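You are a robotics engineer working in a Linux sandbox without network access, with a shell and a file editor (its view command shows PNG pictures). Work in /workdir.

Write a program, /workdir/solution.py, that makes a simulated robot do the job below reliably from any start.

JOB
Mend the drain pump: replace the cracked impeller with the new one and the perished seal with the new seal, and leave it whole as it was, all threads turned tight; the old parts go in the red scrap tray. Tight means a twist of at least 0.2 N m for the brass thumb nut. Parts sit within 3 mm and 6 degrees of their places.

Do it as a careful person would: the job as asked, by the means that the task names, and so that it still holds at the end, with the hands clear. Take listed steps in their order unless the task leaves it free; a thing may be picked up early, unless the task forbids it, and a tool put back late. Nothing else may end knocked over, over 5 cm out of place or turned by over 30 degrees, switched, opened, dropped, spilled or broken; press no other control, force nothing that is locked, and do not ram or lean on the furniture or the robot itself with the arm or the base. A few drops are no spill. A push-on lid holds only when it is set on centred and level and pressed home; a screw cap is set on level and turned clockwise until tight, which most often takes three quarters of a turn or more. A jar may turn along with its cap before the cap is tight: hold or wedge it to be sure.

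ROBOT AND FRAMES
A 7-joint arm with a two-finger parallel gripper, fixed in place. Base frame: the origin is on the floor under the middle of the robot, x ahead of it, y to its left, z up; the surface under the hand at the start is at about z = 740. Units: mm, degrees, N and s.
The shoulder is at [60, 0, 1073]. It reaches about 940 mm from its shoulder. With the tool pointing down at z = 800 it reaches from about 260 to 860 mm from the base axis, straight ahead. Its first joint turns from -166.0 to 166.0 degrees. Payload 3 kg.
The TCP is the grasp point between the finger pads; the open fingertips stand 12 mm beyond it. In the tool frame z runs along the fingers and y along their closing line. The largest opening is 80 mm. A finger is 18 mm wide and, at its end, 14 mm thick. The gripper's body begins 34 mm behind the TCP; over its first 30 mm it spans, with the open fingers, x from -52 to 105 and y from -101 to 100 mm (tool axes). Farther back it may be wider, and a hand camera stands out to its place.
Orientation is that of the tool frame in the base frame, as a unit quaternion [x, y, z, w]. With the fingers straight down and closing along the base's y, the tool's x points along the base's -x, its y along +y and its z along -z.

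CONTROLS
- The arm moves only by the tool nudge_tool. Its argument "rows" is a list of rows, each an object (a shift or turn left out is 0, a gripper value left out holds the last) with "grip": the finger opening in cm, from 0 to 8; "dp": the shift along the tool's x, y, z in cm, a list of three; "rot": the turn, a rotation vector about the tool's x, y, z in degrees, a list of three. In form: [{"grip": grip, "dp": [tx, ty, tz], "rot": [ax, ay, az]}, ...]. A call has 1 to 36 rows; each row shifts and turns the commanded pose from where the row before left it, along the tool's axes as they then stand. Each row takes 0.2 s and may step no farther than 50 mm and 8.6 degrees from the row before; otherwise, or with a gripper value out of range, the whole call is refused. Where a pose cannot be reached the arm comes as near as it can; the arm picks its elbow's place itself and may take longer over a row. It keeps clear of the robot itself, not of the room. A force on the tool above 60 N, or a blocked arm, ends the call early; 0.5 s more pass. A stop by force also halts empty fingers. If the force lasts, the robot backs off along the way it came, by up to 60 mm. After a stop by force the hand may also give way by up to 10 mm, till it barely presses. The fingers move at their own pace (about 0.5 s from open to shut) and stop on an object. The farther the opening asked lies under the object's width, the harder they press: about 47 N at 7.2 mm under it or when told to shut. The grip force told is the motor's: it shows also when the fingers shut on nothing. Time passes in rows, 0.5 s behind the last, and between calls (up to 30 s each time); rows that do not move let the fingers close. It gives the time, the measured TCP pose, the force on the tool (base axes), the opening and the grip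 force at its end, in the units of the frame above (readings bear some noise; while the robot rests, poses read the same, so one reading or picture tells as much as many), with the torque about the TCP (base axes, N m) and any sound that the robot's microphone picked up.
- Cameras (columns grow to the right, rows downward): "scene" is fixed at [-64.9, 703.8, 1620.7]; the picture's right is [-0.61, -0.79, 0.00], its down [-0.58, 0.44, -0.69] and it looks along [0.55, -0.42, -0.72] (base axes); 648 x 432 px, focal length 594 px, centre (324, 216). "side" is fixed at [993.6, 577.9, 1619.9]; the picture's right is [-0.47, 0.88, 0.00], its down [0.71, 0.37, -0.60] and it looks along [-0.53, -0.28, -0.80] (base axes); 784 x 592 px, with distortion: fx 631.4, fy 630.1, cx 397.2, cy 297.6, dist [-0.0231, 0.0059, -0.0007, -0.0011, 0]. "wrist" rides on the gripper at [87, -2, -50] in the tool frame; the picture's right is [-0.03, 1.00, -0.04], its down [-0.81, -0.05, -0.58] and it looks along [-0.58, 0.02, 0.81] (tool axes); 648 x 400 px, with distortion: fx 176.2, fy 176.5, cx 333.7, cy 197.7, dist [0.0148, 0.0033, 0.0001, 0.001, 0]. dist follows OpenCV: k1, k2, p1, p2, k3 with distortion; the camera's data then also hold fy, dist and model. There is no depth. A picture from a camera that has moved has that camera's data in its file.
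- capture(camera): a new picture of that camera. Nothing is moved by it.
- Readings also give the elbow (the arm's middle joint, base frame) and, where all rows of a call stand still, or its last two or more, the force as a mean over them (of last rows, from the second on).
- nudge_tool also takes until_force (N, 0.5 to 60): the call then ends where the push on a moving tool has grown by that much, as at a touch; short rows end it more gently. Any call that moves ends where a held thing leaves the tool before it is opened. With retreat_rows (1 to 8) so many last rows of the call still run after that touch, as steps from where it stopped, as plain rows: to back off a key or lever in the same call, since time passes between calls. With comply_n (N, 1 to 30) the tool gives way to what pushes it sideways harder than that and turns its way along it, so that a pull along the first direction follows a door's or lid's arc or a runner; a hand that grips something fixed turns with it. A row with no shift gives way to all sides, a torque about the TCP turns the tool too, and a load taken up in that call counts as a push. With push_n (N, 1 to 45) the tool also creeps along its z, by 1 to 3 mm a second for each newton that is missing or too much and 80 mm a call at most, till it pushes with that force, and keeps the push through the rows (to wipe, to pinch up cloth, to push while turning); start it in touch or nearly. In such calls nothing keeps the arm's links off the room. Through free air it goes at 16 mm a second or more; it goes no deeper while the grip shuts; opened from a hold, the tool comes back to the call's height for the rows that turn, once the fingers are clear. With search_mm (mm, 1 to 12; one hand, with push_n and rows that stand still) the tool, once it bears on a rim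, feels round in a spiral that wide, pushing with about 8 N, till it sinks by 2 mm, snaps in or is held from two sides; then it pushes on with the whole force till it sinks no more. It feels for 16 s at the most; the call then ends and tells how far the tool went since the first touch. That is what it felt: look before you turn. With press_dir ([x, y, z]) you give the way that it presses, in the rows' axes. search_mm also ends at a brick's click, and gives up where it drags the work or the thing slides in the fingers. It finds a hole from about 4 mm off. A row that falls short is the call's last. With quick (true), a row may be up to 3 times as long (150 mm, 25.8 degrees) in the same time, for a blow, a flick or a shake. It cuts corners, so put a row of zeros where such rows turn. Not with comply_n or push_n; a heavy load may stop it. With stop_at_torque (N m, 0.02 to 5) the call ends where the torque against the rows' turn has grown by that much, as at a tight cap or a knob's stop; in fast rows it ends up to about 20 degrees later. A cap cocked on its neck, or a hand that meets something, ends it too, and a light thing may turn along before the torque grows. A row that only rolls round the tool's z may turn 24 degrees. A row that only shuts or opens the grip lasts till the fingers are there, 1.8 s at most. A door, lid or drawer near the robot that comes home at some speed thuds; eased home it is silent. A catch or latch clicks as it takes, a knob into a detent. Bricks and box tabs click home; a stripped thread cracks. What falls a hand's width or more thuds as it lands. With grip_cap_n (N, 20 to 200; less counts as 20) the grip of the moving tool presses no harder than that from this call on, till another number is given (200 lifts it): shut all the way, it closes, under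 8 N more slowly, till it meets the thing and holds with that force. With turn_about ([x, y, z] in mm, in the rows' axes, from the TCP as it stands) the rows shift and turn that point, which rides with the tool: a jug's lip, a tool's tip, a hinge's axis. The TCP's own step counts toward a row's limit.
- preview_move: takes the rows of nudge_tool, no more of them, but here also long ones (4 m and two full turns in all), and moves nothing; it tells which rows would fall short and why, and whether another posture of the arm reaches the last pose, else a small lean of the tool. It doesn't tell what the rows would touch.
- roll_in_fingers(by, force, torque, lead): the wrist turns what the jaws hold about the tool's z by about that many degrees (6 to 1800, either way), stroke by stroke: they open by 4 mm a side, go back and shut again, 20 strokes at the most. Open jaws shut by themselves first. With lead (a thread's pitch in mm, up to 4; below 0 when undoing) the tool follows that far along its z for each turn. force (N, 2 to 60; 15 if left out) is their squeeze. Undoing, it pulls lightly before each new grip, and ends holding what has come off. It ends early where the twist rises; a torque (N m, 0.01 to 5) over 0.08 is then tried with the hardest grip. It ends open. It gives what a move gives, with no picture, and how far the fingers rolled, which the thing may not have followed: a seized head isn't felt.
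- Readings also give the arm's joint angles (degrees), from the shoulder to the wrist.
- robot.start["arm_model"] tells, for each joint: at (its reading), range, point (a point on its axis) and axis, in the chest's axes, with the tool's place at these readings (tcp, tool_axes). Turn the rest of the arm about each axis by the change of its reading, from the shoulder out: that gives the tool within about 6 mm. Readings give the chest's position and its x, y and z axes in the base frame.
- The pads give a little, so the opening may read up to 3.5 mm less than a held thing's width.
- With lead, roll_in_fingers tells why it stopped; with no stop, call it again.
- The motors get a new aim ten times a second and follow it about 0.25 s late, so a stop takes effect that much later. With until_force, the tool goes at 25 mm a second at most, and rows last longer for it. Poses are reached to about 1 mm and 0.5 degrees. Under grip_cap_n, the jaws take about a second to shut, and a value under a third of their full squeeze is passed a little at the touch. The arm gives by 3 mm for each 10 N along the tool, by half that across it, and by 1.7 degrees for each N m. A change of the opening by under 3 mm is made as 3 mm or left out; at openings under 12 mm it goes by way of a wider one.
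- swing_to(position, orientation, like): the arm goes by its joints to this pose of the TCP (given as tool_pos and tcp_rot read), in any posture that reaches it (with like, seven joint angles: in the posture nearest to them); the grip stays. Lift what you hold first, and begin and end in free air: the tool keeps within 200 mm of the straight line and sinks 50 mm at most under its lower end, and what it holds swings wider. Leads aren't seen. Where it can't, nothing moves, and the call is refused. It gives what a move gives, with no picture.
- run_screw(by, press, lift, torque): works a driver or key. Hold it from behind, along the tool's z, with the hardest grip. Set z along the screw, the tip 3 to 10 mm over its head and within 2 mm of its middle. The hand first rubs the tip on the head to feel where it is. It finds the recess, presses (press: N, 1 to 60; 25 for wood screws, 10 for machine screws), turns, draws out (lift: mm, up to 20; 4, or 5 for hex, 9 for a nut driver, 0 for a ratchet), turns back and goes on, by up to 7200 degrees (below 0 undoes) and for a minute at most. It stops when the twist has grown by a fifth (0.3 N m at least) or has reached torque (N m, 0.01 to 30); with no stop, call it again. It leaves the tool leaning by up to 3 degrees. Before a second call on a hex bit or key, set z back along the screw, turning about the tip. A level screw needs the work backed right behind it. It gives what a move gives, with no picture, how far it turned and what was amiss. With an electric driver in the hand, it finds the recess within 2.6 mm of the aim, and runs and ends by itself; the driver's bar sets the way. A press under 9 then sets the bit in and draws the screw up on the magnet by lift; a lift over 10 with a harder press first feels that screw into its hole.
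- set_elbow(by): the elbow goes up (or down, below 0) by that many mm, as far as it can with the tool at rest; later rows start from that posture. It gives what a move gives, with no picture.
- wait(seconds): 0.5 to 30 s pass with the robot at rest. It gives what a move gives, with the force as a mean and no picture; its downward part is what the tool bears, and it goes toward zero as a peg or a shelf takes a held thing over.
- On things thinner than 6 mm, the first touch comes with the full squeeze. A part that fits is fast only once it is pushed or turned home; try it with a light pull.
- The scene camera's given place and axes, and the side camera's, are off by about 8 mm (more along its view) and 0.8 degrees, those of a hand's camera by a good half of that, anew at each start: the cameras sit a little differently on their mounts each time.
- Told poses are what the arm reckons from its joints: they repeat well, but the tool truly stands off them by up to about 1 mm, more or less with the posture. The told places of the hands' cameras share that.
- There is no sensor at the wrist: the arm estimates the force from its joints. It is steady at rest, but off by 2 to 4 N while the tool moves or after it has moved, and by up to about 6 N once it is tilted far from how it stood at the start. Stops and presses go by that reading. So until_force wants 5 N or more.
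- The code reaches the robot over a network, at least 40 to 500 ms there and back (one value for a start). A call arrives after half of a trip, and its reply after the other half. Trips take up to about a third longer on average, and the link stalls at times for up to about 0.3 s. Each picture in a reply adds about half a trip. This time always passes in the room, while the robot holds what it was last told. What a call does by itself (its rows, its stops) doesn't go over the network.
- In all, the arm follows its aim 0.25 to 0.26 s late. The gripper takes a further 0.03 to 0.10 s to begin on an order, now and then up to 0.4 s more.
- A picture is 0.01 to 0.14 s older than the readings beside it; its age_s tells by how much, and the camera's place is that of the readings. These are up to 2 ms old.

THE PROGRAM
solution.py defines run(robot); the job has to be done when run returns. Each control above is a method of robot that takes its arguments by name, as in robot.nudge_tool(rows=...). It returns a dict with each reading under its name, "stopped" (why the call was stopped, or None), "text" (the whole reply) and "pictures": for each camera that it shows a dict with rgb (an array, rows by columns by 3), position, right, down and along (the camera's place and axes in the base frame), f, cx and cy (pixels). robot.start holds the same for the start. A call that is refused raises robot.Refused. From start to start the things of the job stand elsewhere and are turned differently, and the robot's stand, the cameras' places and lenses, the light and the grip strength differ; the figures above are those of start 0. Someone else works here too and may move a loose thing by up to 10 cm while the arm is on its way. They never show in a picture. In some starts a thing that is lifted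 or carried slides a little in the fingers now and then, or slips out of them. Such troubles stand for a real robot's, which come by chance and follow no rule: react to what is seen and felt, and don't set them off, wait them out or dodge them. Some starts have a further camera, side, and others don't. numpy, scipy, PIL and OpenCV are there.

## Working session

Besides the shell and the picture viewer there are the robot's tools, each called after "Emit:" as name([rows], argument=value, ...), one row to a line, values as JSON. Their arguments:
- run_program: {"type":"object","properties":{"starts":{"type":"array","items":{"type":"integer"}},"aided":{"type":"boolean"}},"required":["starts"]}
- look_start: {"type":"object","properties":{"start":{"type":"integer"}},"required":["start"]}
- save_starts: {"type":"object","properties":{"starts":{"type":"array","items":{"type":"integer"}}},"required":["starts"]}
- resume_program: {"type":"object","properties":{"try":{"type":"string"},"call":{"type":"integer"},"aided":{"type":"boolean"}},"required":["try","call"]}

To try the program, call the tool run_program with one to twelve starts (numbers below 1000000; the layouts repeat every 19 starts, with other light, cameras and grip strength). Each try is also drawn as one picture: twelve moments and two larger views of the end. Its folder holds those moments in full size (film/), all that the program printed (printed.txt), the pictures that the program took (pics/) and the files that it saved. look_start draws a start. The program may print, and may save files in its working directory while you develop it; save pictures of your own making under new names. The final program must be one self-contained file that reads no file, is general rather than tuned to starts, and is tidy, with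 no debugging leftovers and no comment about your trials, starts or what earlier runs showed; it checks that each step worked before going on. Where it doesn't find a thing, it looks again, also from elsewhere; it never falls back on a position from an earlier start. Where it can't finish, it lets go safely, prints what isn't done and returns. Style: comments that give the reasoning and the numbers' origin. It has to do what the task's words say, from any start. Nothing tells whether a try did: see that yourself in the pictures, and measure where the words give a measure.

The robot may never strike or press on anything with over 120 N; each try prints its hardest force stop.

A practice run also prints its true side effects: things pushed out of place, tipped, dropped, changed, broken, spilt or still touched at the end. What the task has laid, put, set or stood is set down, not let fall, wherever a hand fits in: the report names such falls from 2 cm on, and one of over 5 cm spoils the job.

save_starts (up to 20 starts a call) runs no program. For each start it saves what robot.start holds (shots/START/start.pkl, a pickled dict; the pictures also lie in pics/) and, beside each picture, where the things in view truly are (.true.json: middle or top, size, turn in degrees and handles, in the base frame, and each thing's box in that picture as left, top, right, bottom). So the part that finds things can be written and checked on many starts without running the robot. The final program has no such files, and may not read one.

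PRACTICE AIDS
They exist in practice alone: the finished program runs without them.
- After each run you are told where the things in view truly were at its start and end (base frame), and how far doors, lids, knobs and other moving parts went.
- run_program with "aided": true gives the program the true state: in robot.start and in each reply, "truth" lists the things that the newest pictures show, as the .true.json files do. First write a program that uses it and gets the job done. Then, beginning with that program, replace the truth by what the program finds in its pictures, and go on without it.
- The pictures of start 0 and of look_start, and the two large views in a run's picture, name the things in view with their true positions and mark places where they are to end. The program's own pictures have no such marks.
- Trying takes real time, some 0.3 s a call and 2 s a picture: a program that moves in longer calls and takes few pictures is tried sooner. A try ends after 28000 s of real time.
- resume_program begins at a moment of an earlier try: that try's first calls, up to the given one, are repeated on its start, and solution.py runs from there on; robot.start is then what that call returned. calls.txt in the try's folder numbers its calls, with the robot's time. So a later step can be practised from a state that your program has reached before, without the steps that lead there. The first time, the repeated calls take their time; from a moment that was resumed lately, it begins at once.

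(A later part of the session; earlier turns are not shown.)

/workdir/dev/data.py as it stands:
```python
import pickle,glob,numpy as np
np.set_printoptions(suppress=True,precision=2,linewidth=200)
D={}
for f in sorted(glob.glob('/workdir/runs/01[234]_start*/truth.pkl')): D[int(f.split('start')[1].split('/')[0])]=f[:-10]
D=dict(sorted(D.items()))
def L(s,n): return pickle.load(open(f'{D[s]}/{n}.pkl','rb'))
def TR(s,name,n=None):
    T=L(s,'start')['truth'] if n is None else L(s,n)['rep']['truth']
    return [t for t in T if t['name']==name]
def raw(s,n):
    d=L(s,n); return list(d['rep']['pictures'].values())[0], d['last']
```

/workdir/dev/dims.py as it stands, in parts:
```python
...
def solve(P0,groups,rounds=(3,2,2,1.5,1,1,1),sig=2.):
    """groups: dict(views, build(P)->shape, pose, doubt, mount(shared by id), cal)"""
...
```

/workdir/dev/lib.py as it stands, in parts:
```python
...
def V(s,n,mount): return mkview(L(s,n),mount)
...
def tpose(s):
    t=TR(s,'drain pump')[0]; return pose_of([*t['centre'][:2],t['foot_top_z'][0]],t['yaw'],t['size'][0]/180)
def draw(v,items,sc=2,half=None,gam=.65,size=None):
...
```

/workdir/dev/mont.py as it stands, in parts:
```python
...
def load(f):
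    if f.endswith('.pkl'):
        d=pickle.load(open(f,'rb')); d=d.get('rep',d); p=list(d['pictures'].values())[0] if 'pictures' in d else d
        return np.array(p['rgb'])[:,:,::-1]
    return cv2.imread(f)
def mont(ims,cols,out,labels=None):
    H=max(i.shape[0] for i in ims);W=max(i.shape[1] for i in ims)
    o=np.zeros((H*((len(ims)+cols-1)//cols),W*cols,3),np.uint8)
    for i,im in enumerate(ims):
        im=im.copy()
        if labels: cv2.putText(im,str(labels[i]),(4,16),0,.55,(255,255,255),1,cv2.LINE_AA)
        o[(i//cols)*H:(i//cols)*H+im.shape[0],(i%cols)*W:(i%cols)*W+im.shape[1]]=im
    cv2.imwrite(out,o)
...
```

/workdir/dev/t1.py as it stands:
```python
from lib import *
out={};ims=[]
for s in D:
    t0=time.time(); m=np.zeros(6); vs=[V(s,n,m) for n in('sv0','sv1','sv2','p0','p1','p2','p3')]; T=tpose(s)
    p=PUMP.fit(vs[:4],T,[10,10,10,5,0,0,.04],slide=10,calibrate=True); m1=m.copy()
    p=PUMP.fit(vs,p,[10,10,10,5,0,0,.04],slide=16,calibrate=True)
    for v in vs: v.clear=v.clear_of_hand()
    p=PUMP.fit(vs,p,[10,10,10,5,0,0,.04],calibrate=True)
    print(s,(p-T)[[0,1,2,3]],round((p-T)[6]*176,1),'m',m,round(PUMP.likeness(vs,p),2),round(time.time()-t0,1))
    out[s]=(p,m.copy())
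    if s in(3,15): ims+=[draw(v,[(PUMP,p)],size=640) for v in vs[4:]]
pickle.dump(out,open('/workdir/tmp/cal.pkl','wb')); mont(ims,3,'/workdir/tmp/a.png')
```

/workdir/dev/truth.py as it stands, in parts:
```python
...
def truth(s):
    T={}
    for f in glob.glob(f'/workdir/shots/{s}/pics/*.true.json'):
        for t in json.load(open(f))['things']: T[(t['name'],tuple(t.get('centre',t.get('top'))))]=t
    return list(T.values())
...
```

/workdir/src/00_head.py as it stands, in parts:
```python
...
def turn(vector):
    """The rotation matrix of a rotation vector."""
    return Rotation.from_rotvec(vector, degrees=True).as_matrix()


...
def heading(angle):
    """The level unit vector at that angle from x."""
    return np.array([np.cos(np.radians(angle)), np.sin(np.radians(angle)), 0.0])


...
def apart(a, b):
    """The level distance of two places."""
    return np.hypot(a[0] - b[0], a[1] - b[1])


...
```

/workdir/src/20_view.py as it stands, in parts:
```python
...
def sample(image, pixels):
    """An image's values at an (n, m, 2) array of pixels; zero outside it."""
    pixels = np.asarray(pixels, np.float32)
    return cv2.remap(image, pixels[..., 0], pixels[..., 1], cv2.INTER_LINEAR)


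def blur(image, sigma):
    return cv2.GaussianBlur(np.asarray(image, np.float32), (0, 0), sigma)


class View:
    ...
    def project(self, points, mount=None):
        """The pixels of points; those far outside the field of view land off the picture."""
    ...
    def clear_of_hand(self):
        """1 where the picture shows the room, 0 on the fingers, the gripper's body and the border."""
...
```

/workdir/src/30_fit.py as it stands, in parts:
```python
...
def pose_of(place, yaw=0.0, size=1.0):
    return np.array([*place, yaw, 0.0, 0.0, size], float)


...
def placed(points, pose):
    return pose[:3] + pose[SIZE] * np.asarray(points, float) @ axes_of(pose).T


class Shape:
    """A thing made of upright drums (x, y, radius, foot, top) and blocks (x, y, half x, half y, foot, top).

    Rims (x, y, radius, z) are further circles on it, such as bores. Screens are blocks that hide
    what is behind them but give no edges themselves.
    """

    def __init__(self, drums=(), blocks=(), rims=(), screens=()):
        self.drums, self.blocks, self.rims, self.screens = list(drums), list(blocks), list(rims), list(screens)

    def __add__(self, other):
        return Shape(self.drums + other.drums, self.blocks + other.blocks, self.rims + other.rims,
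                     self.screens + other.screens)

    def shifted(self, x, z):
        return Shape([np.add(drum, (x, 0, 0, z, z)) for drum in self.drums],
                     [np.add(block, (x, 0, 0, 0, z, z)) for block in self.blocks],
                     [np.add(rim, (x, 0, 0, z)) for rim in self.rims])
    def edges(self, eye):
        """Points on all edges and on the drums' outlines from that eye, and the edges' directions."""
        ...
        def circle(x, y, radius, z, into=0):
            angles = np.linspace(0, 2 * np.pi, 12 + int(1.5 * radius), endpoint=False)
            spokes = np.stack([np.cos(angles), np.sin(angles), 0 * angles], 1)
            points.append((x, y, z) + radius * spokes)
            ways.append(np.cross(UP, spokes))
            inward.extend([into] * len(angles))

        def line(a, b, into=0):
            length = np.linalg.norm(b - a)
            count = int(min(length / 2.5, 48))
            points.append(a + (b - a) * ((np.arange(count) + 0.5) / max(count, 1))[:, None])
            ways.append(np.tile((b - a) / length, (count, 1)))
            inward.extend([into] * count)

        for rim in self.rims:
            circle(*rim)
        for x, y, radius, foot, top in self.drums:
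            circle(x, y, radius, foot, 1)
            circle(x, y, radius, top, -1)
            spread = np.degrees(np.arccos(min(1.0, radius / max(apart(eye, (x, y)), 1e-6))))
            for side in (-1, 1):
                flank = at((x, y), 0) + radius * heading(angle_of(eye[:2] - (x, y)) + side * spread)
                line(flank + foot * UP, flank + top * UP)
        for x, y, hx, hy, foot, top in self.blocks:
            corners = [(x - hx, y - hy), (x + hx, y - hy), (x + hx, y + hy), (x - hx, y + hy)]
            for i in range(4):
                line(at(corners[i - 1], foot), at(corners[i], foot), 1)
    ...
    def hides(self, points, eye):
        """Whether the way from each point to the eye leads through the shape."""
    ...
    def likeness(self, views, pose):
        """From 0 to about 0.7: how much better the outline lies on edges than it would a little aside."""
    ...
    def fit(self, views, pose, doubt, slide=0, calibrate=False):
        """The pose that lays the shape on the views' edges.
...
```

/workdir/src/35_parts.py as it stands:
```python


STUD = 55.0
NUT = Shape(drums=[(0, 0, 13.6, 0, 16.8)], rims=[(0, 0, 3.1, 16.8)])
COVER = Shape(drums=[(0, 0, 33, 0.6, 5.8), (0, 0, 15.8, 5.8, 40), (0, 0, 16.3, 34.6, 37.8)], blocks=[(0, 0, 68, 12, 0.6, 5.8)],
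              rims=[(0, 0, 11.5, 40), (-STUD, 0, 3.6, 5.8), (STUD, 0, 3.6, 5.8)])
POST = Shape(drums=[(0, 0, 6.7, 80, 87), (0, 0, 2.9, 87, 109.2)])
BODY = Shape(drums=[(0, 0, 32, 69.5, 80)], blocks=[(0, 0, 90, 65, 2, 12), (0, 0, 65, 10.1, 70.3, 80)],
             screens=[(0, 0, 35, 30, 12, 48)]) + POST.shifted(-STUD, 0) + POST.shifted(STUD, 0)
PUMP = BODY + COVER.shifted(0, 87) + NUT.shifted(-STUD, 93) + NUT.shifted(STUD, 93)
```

View /workdir/tmp/a.png

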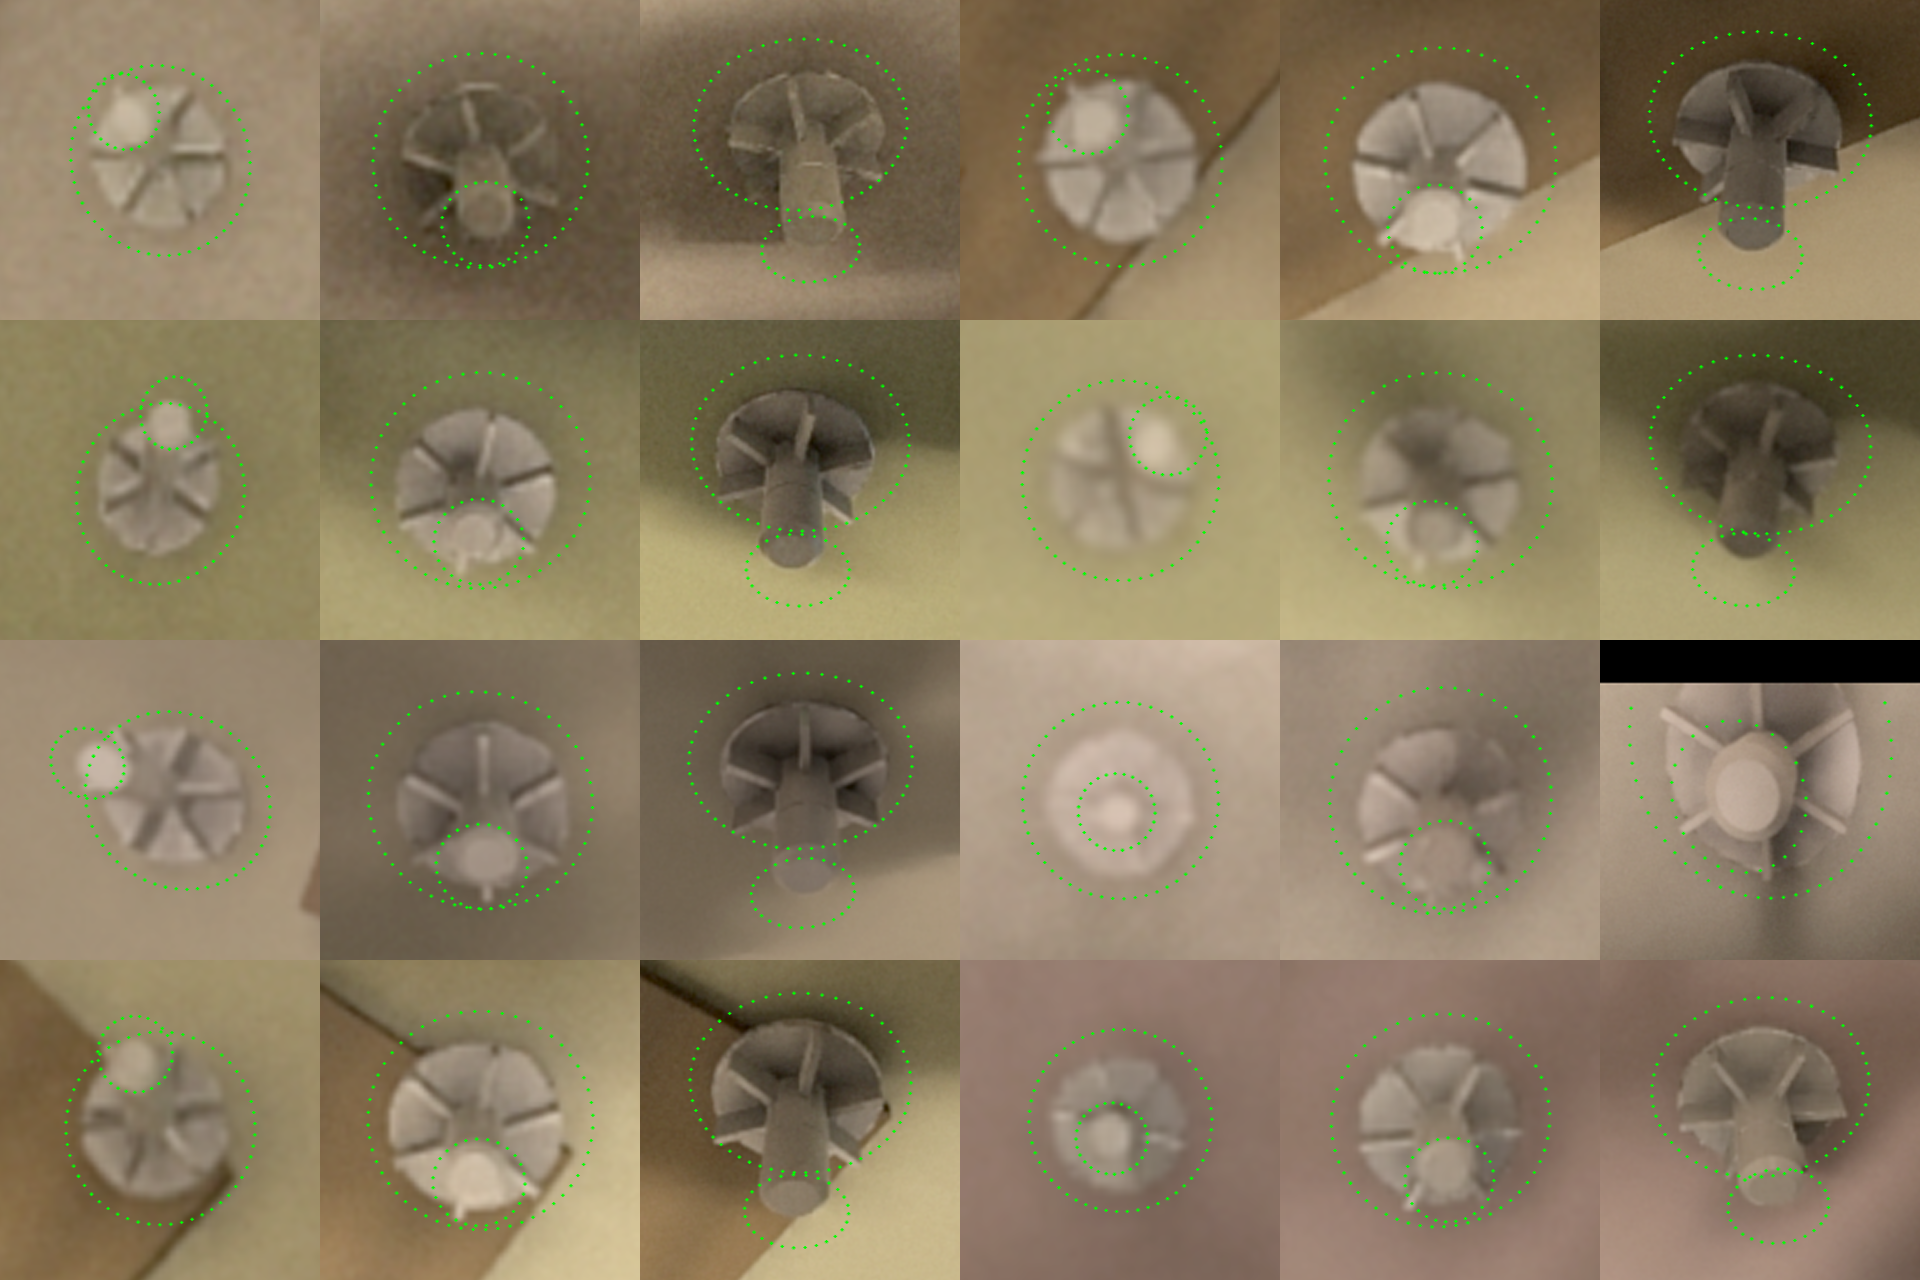

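```bash
cd /workdir && python3 - <<'EOF'
s=open('src/30_fit.py').read()
s=s.replace('''    Rims (x, y, radius, z) are further circles on it, such as bores. Screens are blocks that hide
    what is behind them but give no edges themselves.
    """

    def __init__(self, drums=(), blocks=(), rims=(), screens=()):
        self.drums, self.blocks, self.rims, self.screens = list(drums), list(blocks), list(rims), list(screens)
''','''    Rims (x, y, radius, z) are further circles on it, such as bores, and ribs (from, to) further
    straight edges. Screens are blocks that hide what is behind them but give no edges themselves.
    The shape looks the same after a turn by `period`; 0 stands for a round one.
    """

    def __init__(self, drums=(), blocks=(), rims=(), screens=(), ribs=(), period=180):
        self.drums, self.blocks, self.rims, self.screens = list(drums), list(blocks), list(rims), list(screens)
        self.ribs, self.period = list(ribs), period
''')
s=s.replace('''        for rim in self.rims:
            circle(*rim)
''','''        for rim in self.rims:
            circle(*rim)
        for rib in self.ribs:
            line(*rib)
''')
s+='''
    def evidence(self, view, pixels):
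        """The edges in a plan of pixels as complex numbers: their clarity, at twice their normal's angle."""
        (du_y, dv_y), (du_x, dv_x) = (np.moveaxis(g, -1, 0)[..., None] for g in np.gradient(pixels, axis=(0, 1)))
        sx, sy = sample(view.slope_x, pixels), sample(view.slope_y, pixels)
        normals = sx * du_x + sy * dv_x + 1j * (sx * du_y + sy * dv_y)
        slope = sample(view.slope, pixels)
        clarity = slope ** 2 / (slope ** 2 + (0.015 + 2 * view.grain) ** 2)
        return clarity * (normals ** 2).sum(2) / ((np.abs(normals) ** 2).sum(2) + 1e-12)

    def expected(self, ways):
        """What `evidence` gives on clear edges that run these ways."""
        return -(ways[:, 0] + 1j * ways[:, 1]) ** 2

    def search(self, views, plan, z, size, count):
        """The likeliest poses of the shape, standing upright at that height anywhere on the plan.

        Each level of its upper edges is compared with the views as redrawn from above at that
        level's height, where only what truly lies at that height agrees between them.
        """
        eye = np.array([1.0, 1.0, 1e4])
        points, ways = self.edges(eye)
        feet = [drum[3] for drum in self.drums] + [block[4] for block in self.blocks]
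        tops = [drum[4] for drum in self.drums] + [block[5] for block in self.blocks]
        upper = (ways[:, 2] == 0) & ~self.hides(points, eye) & ~np.isin(points[:, 2], np.setdiff1d(feet, tops))
        points, ways = points[upper], ways[upper]
        levels = np.round(points[:, 2] / 5)
        fields = {}
        for level in np.unique(levels):
            total, seen = 0, 0
            for view in views:
                pixels = view.project(plan.points(z + size * points[levels == level, 2].mean())).astype(np.float32)
                clear = sample(view.clear, pixels)
                total, seen = total + clear * self.evidence(view, pixels), seen + clear
            field = total / (seen + 0.5)
            fields[level] = np.pad(blur(field.real, 0.8) + 1j * blur(field.imag, 0.8), int(130 / plan.step))
        (rows, columns), pad = plan.shape, int(130 / plan.step)
        yaw_step = np.degrees(1.5 * plan.step / np.hypot(points[:, 0], points[:, 1]).mean())
        best, best_yaw = np.full(plan.shape, -np.inf), np.zeros(plan.shape)
        for yaw in np.arange(0, self.period or 1, yaw_step):
            cells = pad + np.round(placed(points, pose_of((0, 0, 0), yaw, size)) / plan.step).astype(int)
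            score = np.zeros(plan.shape, np.float32)
            wanted = self.expected(ways @ turn(yaw * UP).T).conj().astype(np.complex64)
            for (x, y, _), level, weight in zip(cells, levels, wanted):
                score += (fields[level][y:y + rows, x:x + columns] * weight).real
            best_yaw[score > best] = yaw
            best = np.maximum(best, score)
        peaks = np.argwhere((best == ndimage.maximum_filter(best, int(24 / plan.step))) & (best > 0))
        peaks = sorted(map(tuple, peaks), key=lambda cell: -best[cell])[:count]
        return [pose_of(plan.points(z)[cell], best_yaw[cell], size) for cell in peaks]


class BlueRing(Shape):
    """A thin blue ring. Its edges run into each other in a picture, so its middle line is used."""

    def ridge(self, view, width):
        """From 0 to 1: how much bluer each pixel is than what lies beside a band of that width."""
        cold = view.tones[..., 2] - view.tones[..., 1]
        # Cutting off all that is far from blue keeps unlike backgrounds from pulling the ridge aside.
        cold = np.maximum(cold, ndimage.maximum_filter(blur(cold, 1.0), 5 + 4 * int(width)) - 0.5)
        rise = np.maximum(blur(cold, 0.4 * width) - blur(cold, 1.2 * width + 1), 0)
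        return rise / (rise + 0.1) * np.clip((cold + 0.45) / 0.3, 0, 1)

    def strength(self, view, pixels, normals):
        middle = pixels[:, pixels.shape[1] // 2]
        return sample(self.ridge(view, max(0.09 * np.ptp(middle, axis=0).max(), 2.0)), pixels)

    def evidence(self, view, pixels):
        return sample(self.ridge(view, 3.0), pixels) - 0.15 + 0j

    def expected(self, ways):
        return np.ones(len(ways), complex)
'''
open('src/30_fit.py','w').write(s)
s=open('src/20_view.py').read()
s+='''

class Plan:
    """A level grid of square cells round some places."""

    def __init__(self, places, margin, step):
        places = np.array([place[:2] for place in places])
        self.corner, self.step = places.min(0) - margin, step
        x, y = (np.arange(low, high, step) for low, high in zip(self.corner, places.max(0) + margin + step))
        self.x, self.y = np.meshgrid(x, y)
        self.shape = self.x.shape

    def points(self, z):
        return np.dstack([self.x, self.y, np.full(self.shape, z)])

    def read(self, layer, places):
        """A layer's values in the cells nearest to the places."""
        cells = np.round((np.asarray(places)[..., :2] - self.corner) / self.step).astype(int)
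        return layer[np.clip(cells[..., 1], 0, self.shape[0] - 1), np.clip(cells[..., 0], 0, self.shape[1] - 1)]

    def distance(self, place):
        return np.hypot(self.x - place[0], self.y - place[1])
'''
open('src/20_view.py','w').write(s)
s=open('src/35_parts.py').read()
s+='''IMPELLER = Shape(drums=[(0, 0, 20.7, 0, 2), (0, 0, 7.8, 2, 19), (0, 0, 6.4, 19, 34.8)], period=60,
                 ribs=[(8 * heading(a) + side * heading(a + 90) + z * UP, 21 * heading(a) + side * heading(a + 90) + z * UP)
                       for a in range(0, 360, 60) for side, z in ((-1, 10), (1, 10), (0, 2.2))])
NEW_SEAL = BlueRing(rims=[(0, 0, 26.7, 3.5)], period=0)
'''
open('src/35_parts.py','w').write(s)
EOF
cat > dev/t4.py <<'EOF'
from dims import *
cal=pickle.load(open('/workdir/tmp/cal.pkl','rb'))
P0=dict(r=20.71,h=2.01,br=7.81,bh=19.01,hr=6.41,hh=34.81,vh=10.01,vt=1.01,ft=0.01)
imp=lambda P:Shape(drums=[(0,0,P['r'],0,P['h']),(0,0,P['br'],P['h'],P['bh']),(0,0,P['hr'],P['bh'],P['hh'])],period=60,ribs=[(8*heading(a)+side*heading(a+90)+z*UP,21*heading(a)+side*heading(a+90)+z*UP) for a in range(0,360,60) for side,z in((-P['vt'],P['vh']),(P['vt'],P['vh']),(0,P['h']+.2))])
G=[]
for s in D:
    p,m=cal[s]; vs=[V(s,n,m) for n in(('i0','i1') if s!=13 else ('i1',))]; t=[t for t in vs[-1].truth if t['name']=='new impeller'][0]
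    T=pose_of([*t['centre'][:2],t['foot_top_z'][0]+p[2]-tpose(s)[2]],t['yaw'],p[6])
    q=IMPELLER.fit(vs,T,[3,3,.5,3,0,0,0],slide=4); G.append(dict(views=vs,build=imp,pose=q,prior=T,doubt=np.array([2,2,.5,1,0,0,.001]),cal=0))
P=solve(P0,G)
print(np.array([g['pose']-g['prior'] for g in G])[:,:4].T)
mont([draw(g['views'][-1],[(imp(P),g['pose'])],size=384) for g in G[:15]],5,'/workdir/tmp/a.png')
EOF
time python3 dev/t4.py
```

```text
rms 0.4621139852184967 1173.2531134727278 {'r': (21.04, 0.06), 'h': (0.99, 0.19), 'br': (7.19, 0.06), 'bh': (18.44, 0.34), 'hr': (7.03, 0.05), 'hh': (32.46, 0.17), 'vh': (9.14, 0.18), 'vt': (0.33, 0.05), 'ft': (0.01, 2.0)}
[[-0.98  1.85  0.07  0.56  0.77 -0.03 -0.62  0.44  0.18  0.18  0.51 -0.73  1.05 -0.54  1.49  0.86 -0.51  0.03  0.44]
 [-0.79 -0.57  0.77  0.22 -1.4  -1.11 -0.72 -0.37  0.18  0.92 -0.3   0.81  0.11 -0.35  0.33 -0.75  0.46  0.64  0.16]
 [ 0.04  0.17  0.06  0.17  0.14  0.07  0.18 -0.1  -0.11  0.36  0.03  0.24  0.07  0.07  0.18  0.35  0.05  0.09  0.12]
 [ 0.04 -0.01 -0.04 -0.41  0.03  0.47 -0.13 -0.04 -0.29 -0.15  0.18 -0.36 -0.14  0.44  0.37  0.39 -0.16 -0.13  0.  ]]
real	0m6.618s
user	0m6.439s
sys	0m0.430s
```

View /workdir/tmp/a.png

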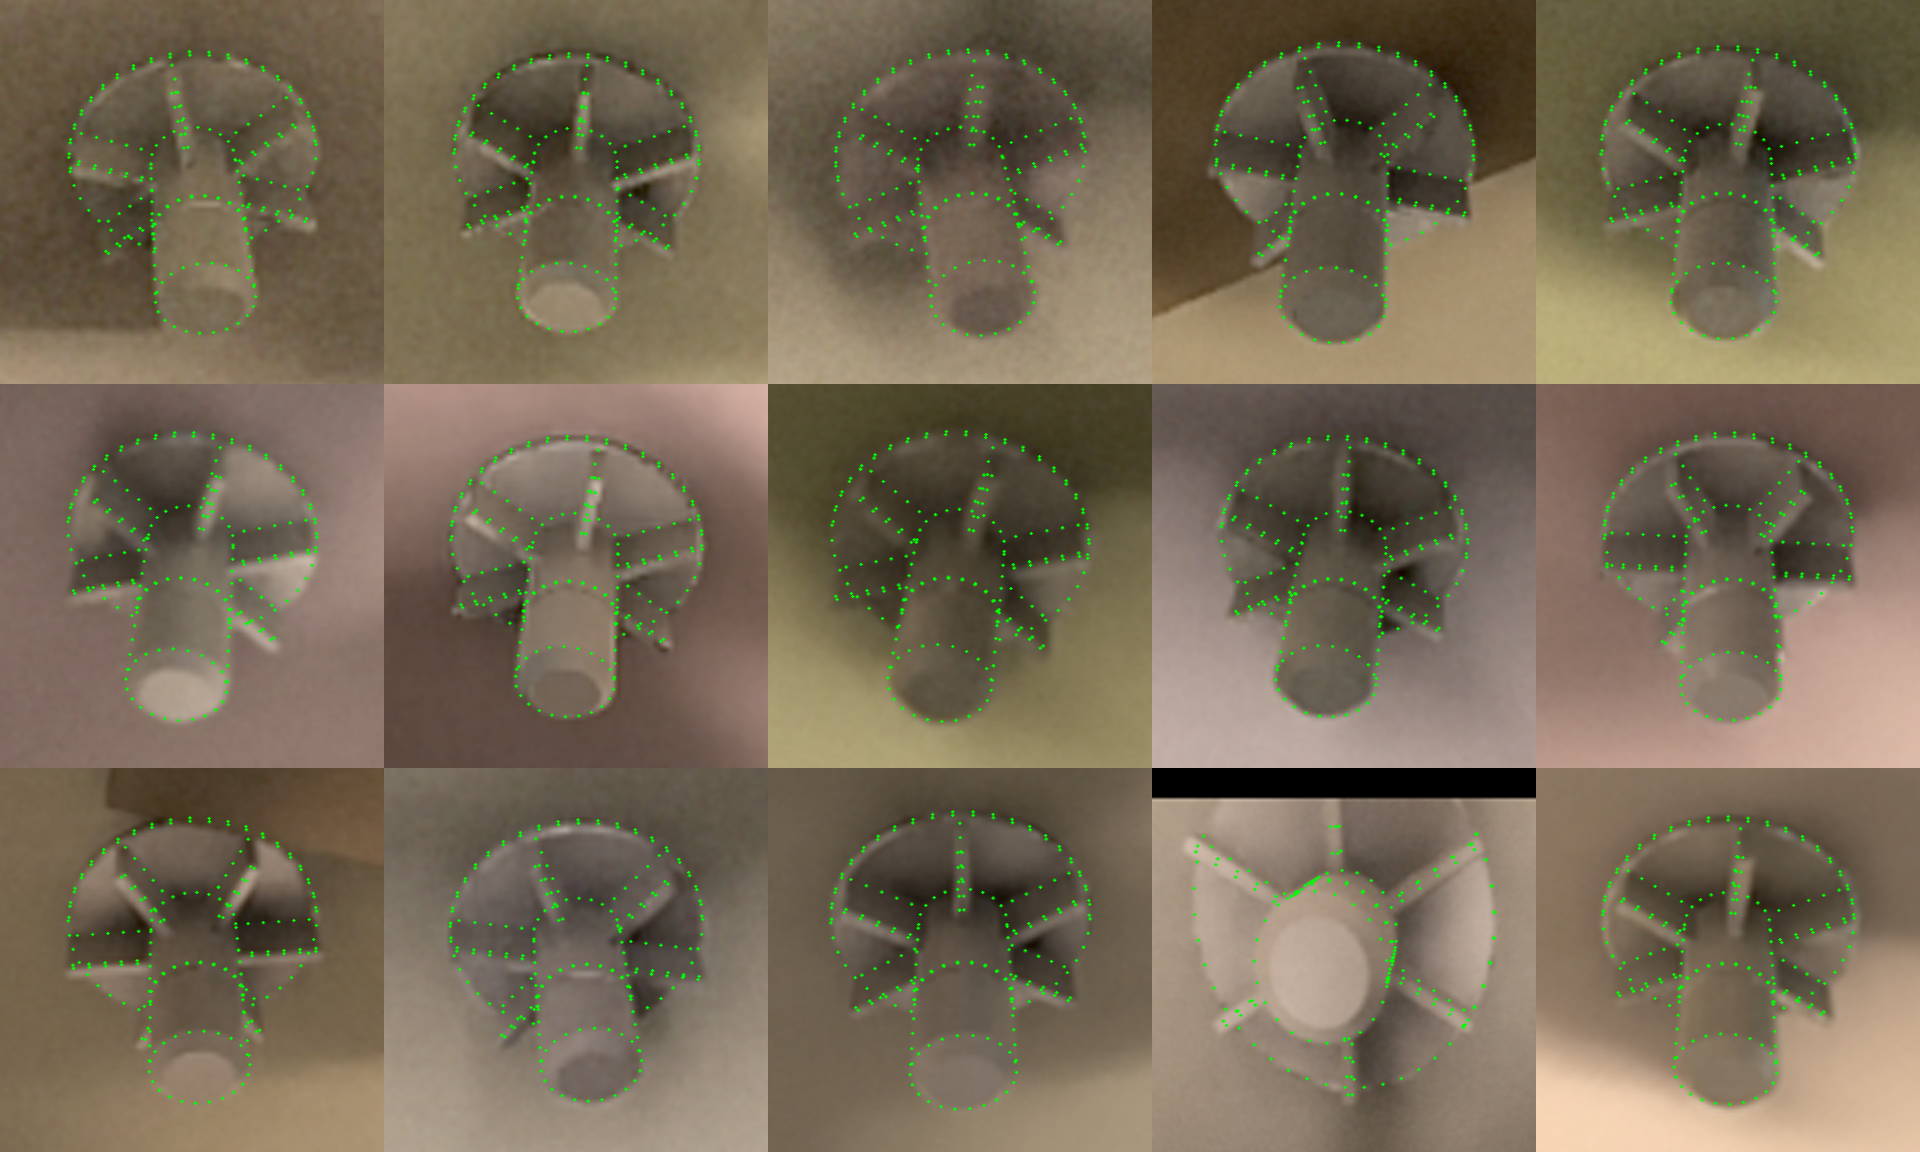

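```bash
cd /workdir && python3 - <<'EOF'
s=open('src/35_parts.py').read()
a=s.index('IMPELLER =');b=s.index('NEW_SEAL')
s=s[:a]+'''IMPELLER = Shape(drums=[(0, 0, 7.05, 1.5, 32.5)], rims=[(0, 0, 21, 0.6)], period=60,
                 ribs=[(8 * heading(a) + z * UP, 21 * heading(a) + z * UP) for a in range(0, 360, 60) for z in (1.4, 9.2)])
'''+s[b:]
open('src/35_parts.py','w').write(s)
EOF
cat > dev/t5.py <<'EOF'
from lib import *
cal=pickle.load(open('/workdir/tmp/cal.pkl','rb'))
def rank(sh,vs,c,doubt,slide,T):
    o=[]
    for i,q in enumerate(c):
        q=sh.fit(vs,q,doubt,slide=slide); o.append((round(sh.likeness(vs,q),2),i,round(float(apart(q,T)),1),round(float(q[2]-T[2]),1)))
    good=[x for x in o if x[2]<20]; bad=[x for x in o if x[2]>=20]
    return max(good) if good else None,max(bad)[0] if bad else None
for s in D:
    t0=time.time(); m=np.zeros(6); vs=[V(s,n,m) for n in('sv0','sv1','sv2')]; T=tpose(s); eyes=[v.tcp for v in vs]
    c=PUMP.search(vs,Plan(eyes,330,4),740,.97,4); t1=time.time()
    r=rank(PUMP,vs,c,[10,10,8,5,0,0,.04],8,T)
    p,m[:]=cal[s]
    for v in vs: v.clear=v.clear_of_hand()
    t2=time.time(); c=IMPELLER.search(vs,Plan(eyes,330,2),p[2]+2,p[6],5); t3=time.time(); t=TR(s,'new impeller')[0]
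    r2=rank(IMPELLER,vs,c,[5,5,4,10,0,0,0],2,[*t['centre'][:2],t['foot_top_z'][0]])
    c=NEW_SEAL.search(vs,Plan(eyes,330,2),p[2]+13,p[6],3); t=TR(s,'new seal')[0]
    r3=rank(NEW_SEAL,vs,c,[5,5,4,0,0,0,0],2,[*t['centre'][:2],t['foot_top_z'][0]])
    print(s,r,r2,r3,np.round([t1-t0,t3-t2,time.time()-t0],1))
EOF
time python3 dev/t5.py
```

```text
0 ((0.43, 0, 3.0, 2.6), 0.2) ((0.27, 0, 0.8, 0.3), 0.14) ((0.52, 0, 0.8, -0.2), 0.16) [1.  0.6 3.9]
1 ((0.41, 0, 2.9, 9.4), 0.22) ((0.27, 0, 3.4, -2.4), 0.14) ((0.54, 0, 1.7, -2.0), 0.21) [1.1 0.7 3.9]
2 ((0.36, 0, 7.4, 14.3), 0.15) ((0.22, 0, 0.0, 1.2), 0.19) ((0.58, 0, 0.7, -0.8), 0.14) [1.  0.5 3.7]
3 ((0.4, 0, 5.2, 8.0), 0.19) ((0.41, 0, 0.1, 0.1), 0.18) ((0.51, 0, 0.5, 0.3), 0.17) [1.  0.6 3.8]
4 ((0.42, 0, 2.4, 2.2), 0.21) ((0.34, 0, 1.5, 2.1), 0.22) ((0.55, 0, 1.5, 2.7), 0.27) [0.9 0.4 3.3]
5 ((0.39, 0, 6.4, -6.4), 0.16) ((0.24, 0, 0.1, 1.4), 0.13) ((0.6, 0, 0.5, 0.5), 0.15) [1.  0.5 3.8]
6 ((0.43, 0, 2.1, -6.0), 0.3) ((0.32, 0, 0.7, 0.9), 0.16) ((0.52, 0, 0.6, -0.0), 0.2) [1.2 0.7 4.1]
7 ((0.4, 0, 8.5, -1.3), 0.17) ((0.28, 0, 1.1, -0.3), 0.16) ((0.61, 0, 1.4, -2.2), 0.16) [0.9 0.5 3.6]
8 ((0.44, 0, 12.6, 7.4), 0.22) ((0.26, 0, 1.2, 3.1), 0.15) ((0.62, 0, 1.7, 2.5), 0.16) [1.  0.6 4. ]
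9 ((0.41, 0, 4.6, -2.4), 0.19) ((0.3, 0, 0.4, 0.3), 0.13) ((0.6, 0, 0.6, 0.8), 0.16) [1.  0.5 3.8]
10 ((0.42, 0, 5.6, -4.1), 0.21) ((0.3, 0, 0.6, 1.3), 0.16) ((0.63, 0, 0.3, 0.3), 0.18) [1.  0.5 4. ]
11 ((0.44, 0, 4.2, -8.8), 0.26) ((0.3, 0, 0.4, 0.5), 0.16) ((0.56, 0, 0.9, 0.9), 0.18) [1.  0.5 3.8]
12 ((0.43, 0, 2.8, 4.1), 0.18) ((0.32, 0, 1.1, 0.9), 0.15) ((0.53, 0, 0.4, 0.9), 0.13) [0.9 0.5 3.7]
13 ((0.36, 0, 2.7, 0.1), 0.16) ((0.26, 0, 0.9, -0.1), 0.1) ((0.51, 0, 0.5, -0.2), 0.14) [1.  0.6 3.9]
14 ((0.36, 1, 1.6, 9.1), 0.18) ((0.29, 0, 1.0, 3.9), 0.18) ((0.63, 0, 1.4, 2.3), 0.17) [0.9 0.4 3.4]
15 ((0.43, 0, 13.3, 13.2), 0.19) ((0.39, 0, 1.4, 2.1), 0.16) ((0.54, 0, 0.9, 2.2), 0.14) [1.  0.6 3.9]
16 ((0.31, 0, 8.9, 3.4), 0.18) ((0.26, 0, 0.4, 0.6), 0.14) ((0.53, 0, 0.4, 0.0), 0.2) [1.1 0.6 3.8]
17 ((0.42, 0, 3.7, -6.2), 0.17) ((0.31, 0, 0.9, -0.4), 0.18) ((0.59, 0, 0.3, -0.3), 0.17) [0.9 0.5 3.6]
18 ((0.44, 0, 2.1, -1.2), 0.24) ((0.31, 0, 0.6, 1.1), 0.15) ((0.6, 0, 0.2, 0.7), 0.2) [0.8 0.4 3.5]
real	1m12.184s
user	1m12.219s
sys	0m0.969s
```

```bash
cd /workdir
cat > dev/t6.py <<'EOF'
from lib import *
cal=pickle.load(open('/workdir/tmp/cal.pkl','rb')); ims=[]
for s,n in ((1,'sv1'),(2,'sv1'),(12,'sv1'),(16,'sv0'),(0,'i0')):
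    p,m=cal[s]; v=V(s,n,m)
    ring=np.array([p[:3]+r*heading(a) for r in(130,170,220) for a in range(0,360,10)]); px=v.project(ring)[:,None]; ok=sample(v.clear,px)[:,0]>.99
    tone=np.median(sample(v.tones,px)[ok,0],0)
    d=np.linalg.norm(blur(v.tones,1.5)[...,1:]-tone[1:],axis=2)
    sl=np.sqrt((blur(v.slope_x,1)**2+blur(v.slope_y,1)**2).sum(2))
    a=(v.rgb[:,:,::-1]*(.5+.5*v.clear[...,None])).astype(np.uint8)
    ims+=[a,cv2.applyColorMap(np.clip(d/.2*255,0,255).astype(np.uint8),cv2.COLORMAP_JET),cv2.applyColorMap(np.clip(sl/.05*255,0,255).astype(np.uint8),cv2.COLORMAP_JET)]
mont([cv2.resize(i,None,fx=.8,fy=.8,interpolation=cv2.INTER_AREA) for i in ims],3,'/workdir/tmp/a.png')
EOF
python3 dev/t6.py
```

```text
(no output)
```

View /workdir/tmp/a.png

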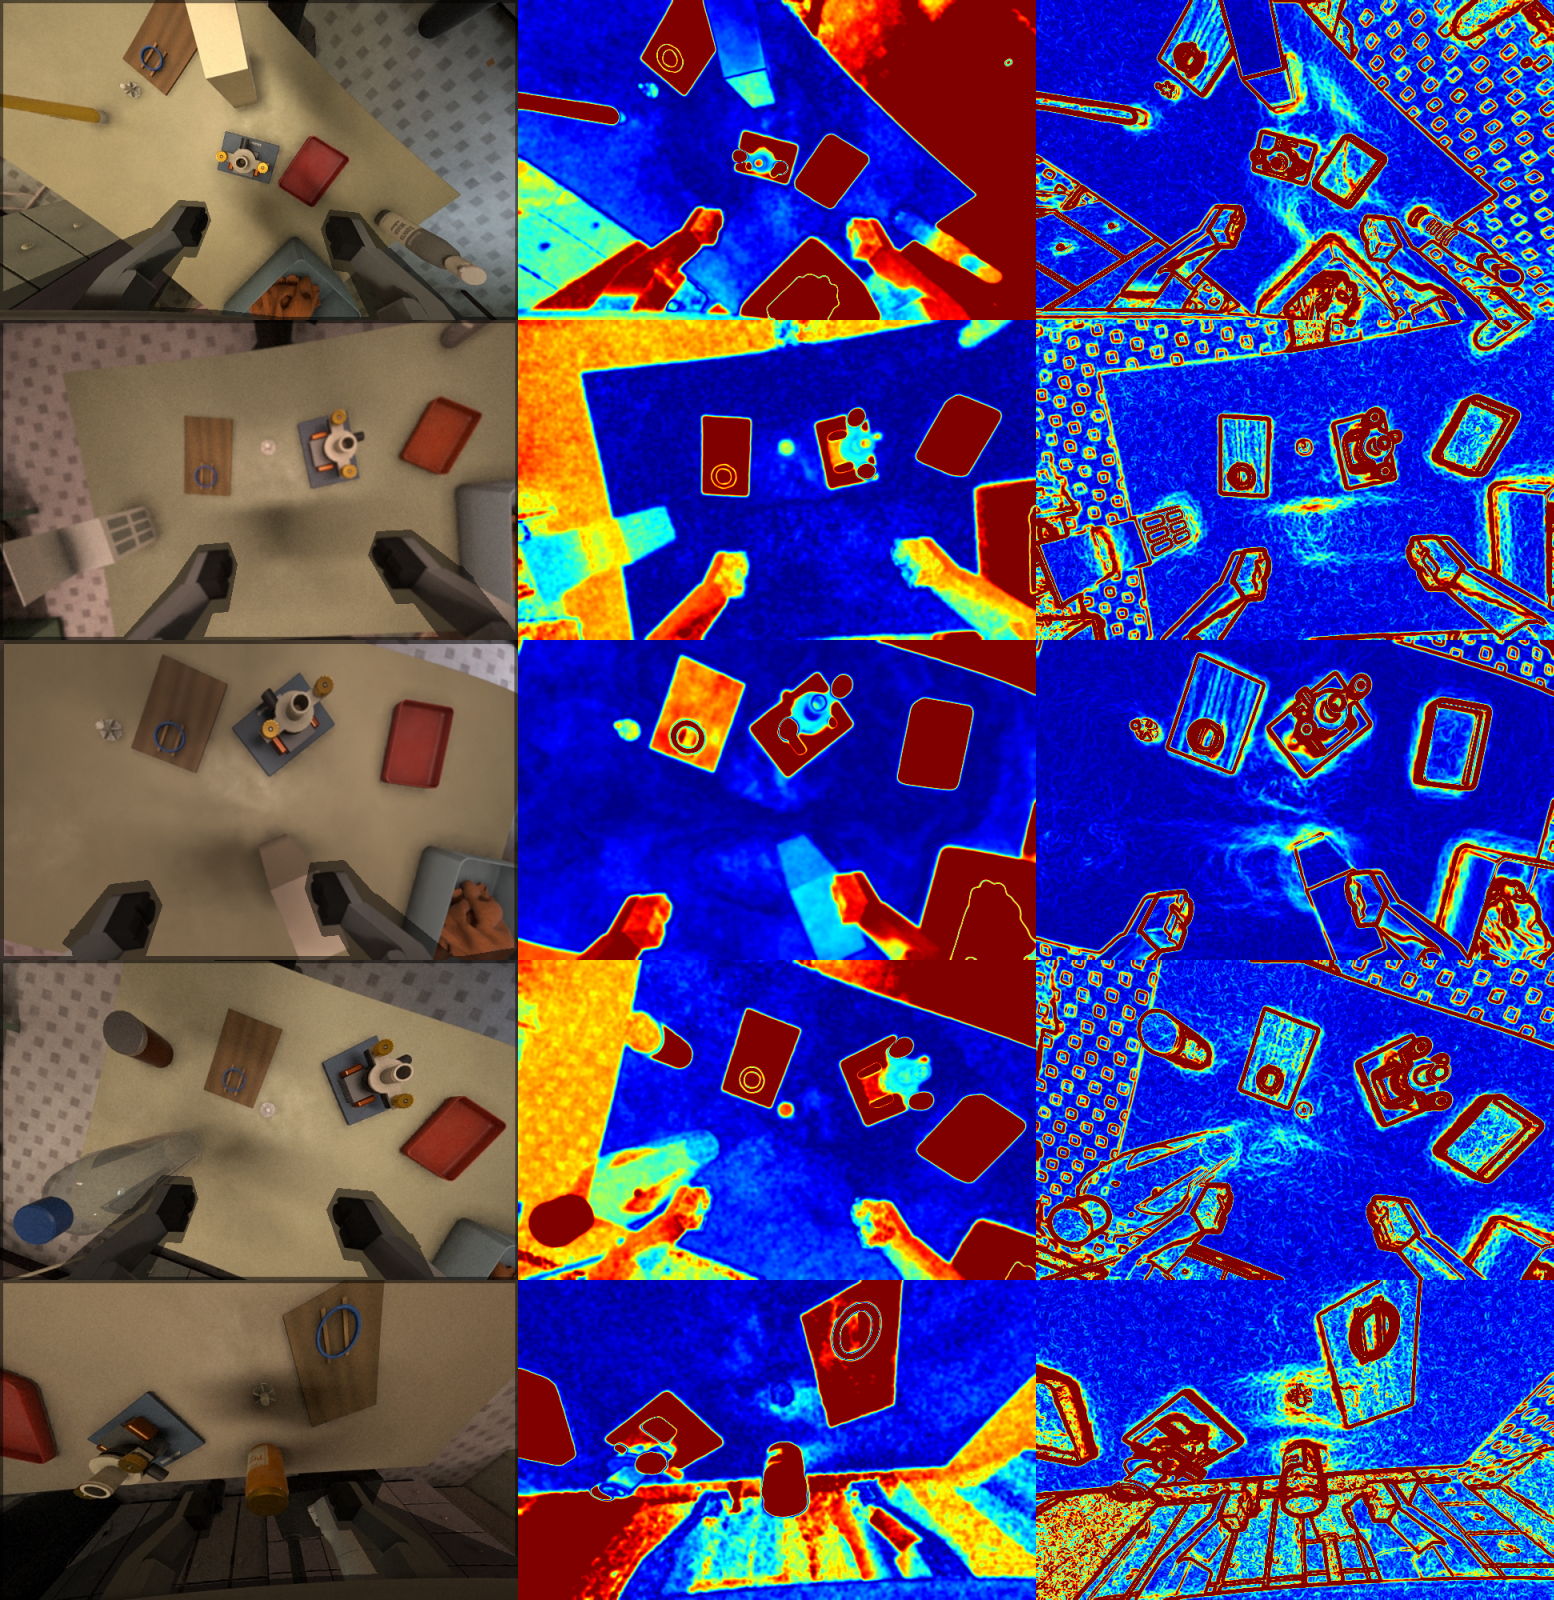

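```bash
cd /workdir && cat > src/50_map.py <<'EOF'


# ---------------------------------------------------------------------------------------------
# The table: where it is bare, and how tall the things on it are
# ---------------------------------------------------------------------------------------------

def disc(radius):
    return cv2.getStructuringElement(cv2.MORPH_ELLIPSE, (2 * radius + 1,) * 2)


def circle_round(place, radii):
    return np.array([place + radius * heading(angle) for radius in radii for angle in range(0, 360, 10)])


def plan_tones(views, plan, z):
    """The tones of a level plane, as the median of the views that show each cell; zero where none does."""
    layers = []
    for view in views:
        pixels = view.project(plan.points(z))
        layers.append(np.ma.masked_array(sample(view.tones, pixels),
                                         np.dstack([sample(view.clear, pixels) < 0.99] * 3)))
    return np.ma.median(np.ma.stack(layers), 0).filled(0).astype(np.float32)


def table_pixels(view, seeds):
    """1 where the view shows bare table: smooth, of the table's hue, and joined to the seed points."""
    pixels = view.project(seeds)[:, None]
    pixels = pixels[sample(view.clear, pixels)[:, 0] > 0.99]
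    bare = np.zeros(view.clear.shape, np.uint8)
    if len(pixels) < 10:
        return bare
    hue = blur(view.tones, 1.5)[..., 1:]
    # Shadows have soft borders and things have sharp ones, so only the slope's fine part counts.
    sharp = np.sqrt(sum(((blur(slope, 1.0) - blur(slope, 4.0)) ** 2).sum(2) for slope in (view.slope_x, view.slope_y)))
    smooth = (sharp < 0.005 + 2.4 * np.median(sample(sharp, pixels))) & (view.clear > 0)
    usual = np.median(sample(hue, pixels)[:, 0], 0)
    for _ in range(3):                  # the hue drifts with the light: follow it outwards
        like = smooth & (np.linalg.norm(hue - usual, axis=2) < 0.055)
        like = cv2.morphologyEx(cv2.medianBlur(like.astype(np.uint8), 3), cv2.MORPH_OPEN, disc(3))
        count, labels = cv2.connectedComponents(like)
        hits = np.bincount(labels[tuple(np.round(pixels[:, 0, ::-1]).astype(int).T)], minlength=count)
        bare = like * (hits[labels] >= 4).astype(np.uint8)
        weight = cv2.blur(bare.astype(np.float32), (201, 201))[..., None]
        usual = (cv2.blur(hue * bare[..., None], (201, 201)) + 1e-3 * usual) / (weight + 1e-3)
    return cv2.dilate(bare, disc(2))    # give back what the edges' width took


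class Bench:
    """Heights over the table, found by carving: a point through which bare table is seen is empty."""

    LEVELS = np.arange(0, 331, 15)

    def __init__(self, views, places, table):
        self.plan, self.table = Plan(places, 340, 5), table
        seeds = np.vstack([circle_round(at(place, table), (140, 200)) for place in places])
        masks = [table_pixels(view, seeds).astype(np.float32) for view in views]
        self.heights, standing = np.zeros(self.plan.shape), np.ones(self.plan.shape, bool)
        for level in self.LEVELS:
            pixels = [view.project(self.plan.points(table + level)) for view in views]
            through = sum(sample(mask, p) > 0.5 for mask, p in zip(masks, pixels))
            seen = sum(sample(view.clear, p) > 0.5 for view, p in zip(views, pixels))
            # A thing of the table's colour may fool one view: where there are many, two must agree.
            standing &= through < np.where(seen >= 4, 2, 1)
            self.heights[standing] = level + 15
        # Specks are the grain of the pictures, and nothing stands beyond the table's edges.
        self.heights = ndimage.grey_opening(self.heights, 3)
        self.top = np.zeros(self.plan.shape, np.uint8)
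        cv2.fillConvexPoly(self.top, cv2.convexHull(np.argwhere(self.heights == 0)[:, ::-1]), 1)
        self.heights *= self.top
EOF
cat > dev/t6.py <<'EOF'
from lib import *
cal=pickle.load(open('/workdir/tmp/cal.pkl','rb')); ims=[]
for s in D:
    p,m=cal[s]; vs=[V(s,n,m) for n in('sv0','sv1','sv2','p0','i0','s0')]; T=pickle.load(open(D[s]+'/truth.pkl','rb'))
    pl=[p[:3]]+[np.array(TR(s,n)[0].get('centre',TR(s,n)[0].get('top'))) for n in('new seal','new impeller','pump scrap')]
    t0=time.time(); b=Bench(vs,pl,p[2]); t1=time.time()-t0
    im=cv2.applyColorMap(np.clip(b.heights/345*255,0,255).astype(np.uint8),cv2.COLORMAP_JET); im[b.heights==0]=200; im[b.top==0]=60
    k=1.45; im=cv2.resize(im,None,fx=k,fy=k,interpolation=cv2.INTER_NEAREST); o=[]
    for t in T:
        if 'foot_top_z' in t and abs(t['foot_top_z'][0]-p[2])<5 and t['size'][2]>60 and t['name']!='drain pump':
            c=(np.array(t['centre'][:2])-b.plan.corner)/5*k; cv2.polylines(im,[cv2.boxPoints((tuple(c),tuple(np.array(t['size'][:2])/5*k),t['yaw'])).astype(np.int32)],True,(0,0,0))
            if b.plan.distance(t['centre']).min()<5: o.append((t['name'][-8:],int(t['size'][2]),int(b.heights[b.plan.distance(t['centre'])<20].max())))
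    print(s,o); ims.append(im)
mont(ims,5,'/workdir/tmp/a.png',list(D))
EOF
python3 dev/t6.py
```

```text
0 [('ches jar', 125, 345)]
1 [('h bottle', 178, 345), ('eam tube', 185, 345), ('rice box', 190, 120)]
2 [('cant can', 190, 345), ('t carton', 206, 345)]
3 [('kles jar', 125, 345)]
4 []
5 [('eam tube', 185, 345)]
6 [('peas tin', 110, 345), ('cant can', 190, 255)]
7 [('rice box', 190, 345), ('t carton', 206, 345), ('ches jar', 125, 300)]
8 [('ches jar', 125, 345), ('eam tube', 185, 330)]
9 [('eans tin', 110, 165)]
10 [('ches jar', 125, 345)]
11 [('ches jar', 125, 345), ('peas tin', 110, 210), ('h bottle', 178, 345)]
12 [('rice box', 190, 345)]
13 [('peas tin', 110, 345)]
14 []
15 [('rice box', 190, 345)]
16 [('eans tin', 110, 345), ('r bottle', 294, 345)]
17 [('peas tin', 110, 345)]
18 [('kles jar', 125, 165), ('cant can', 190, 240)]
```

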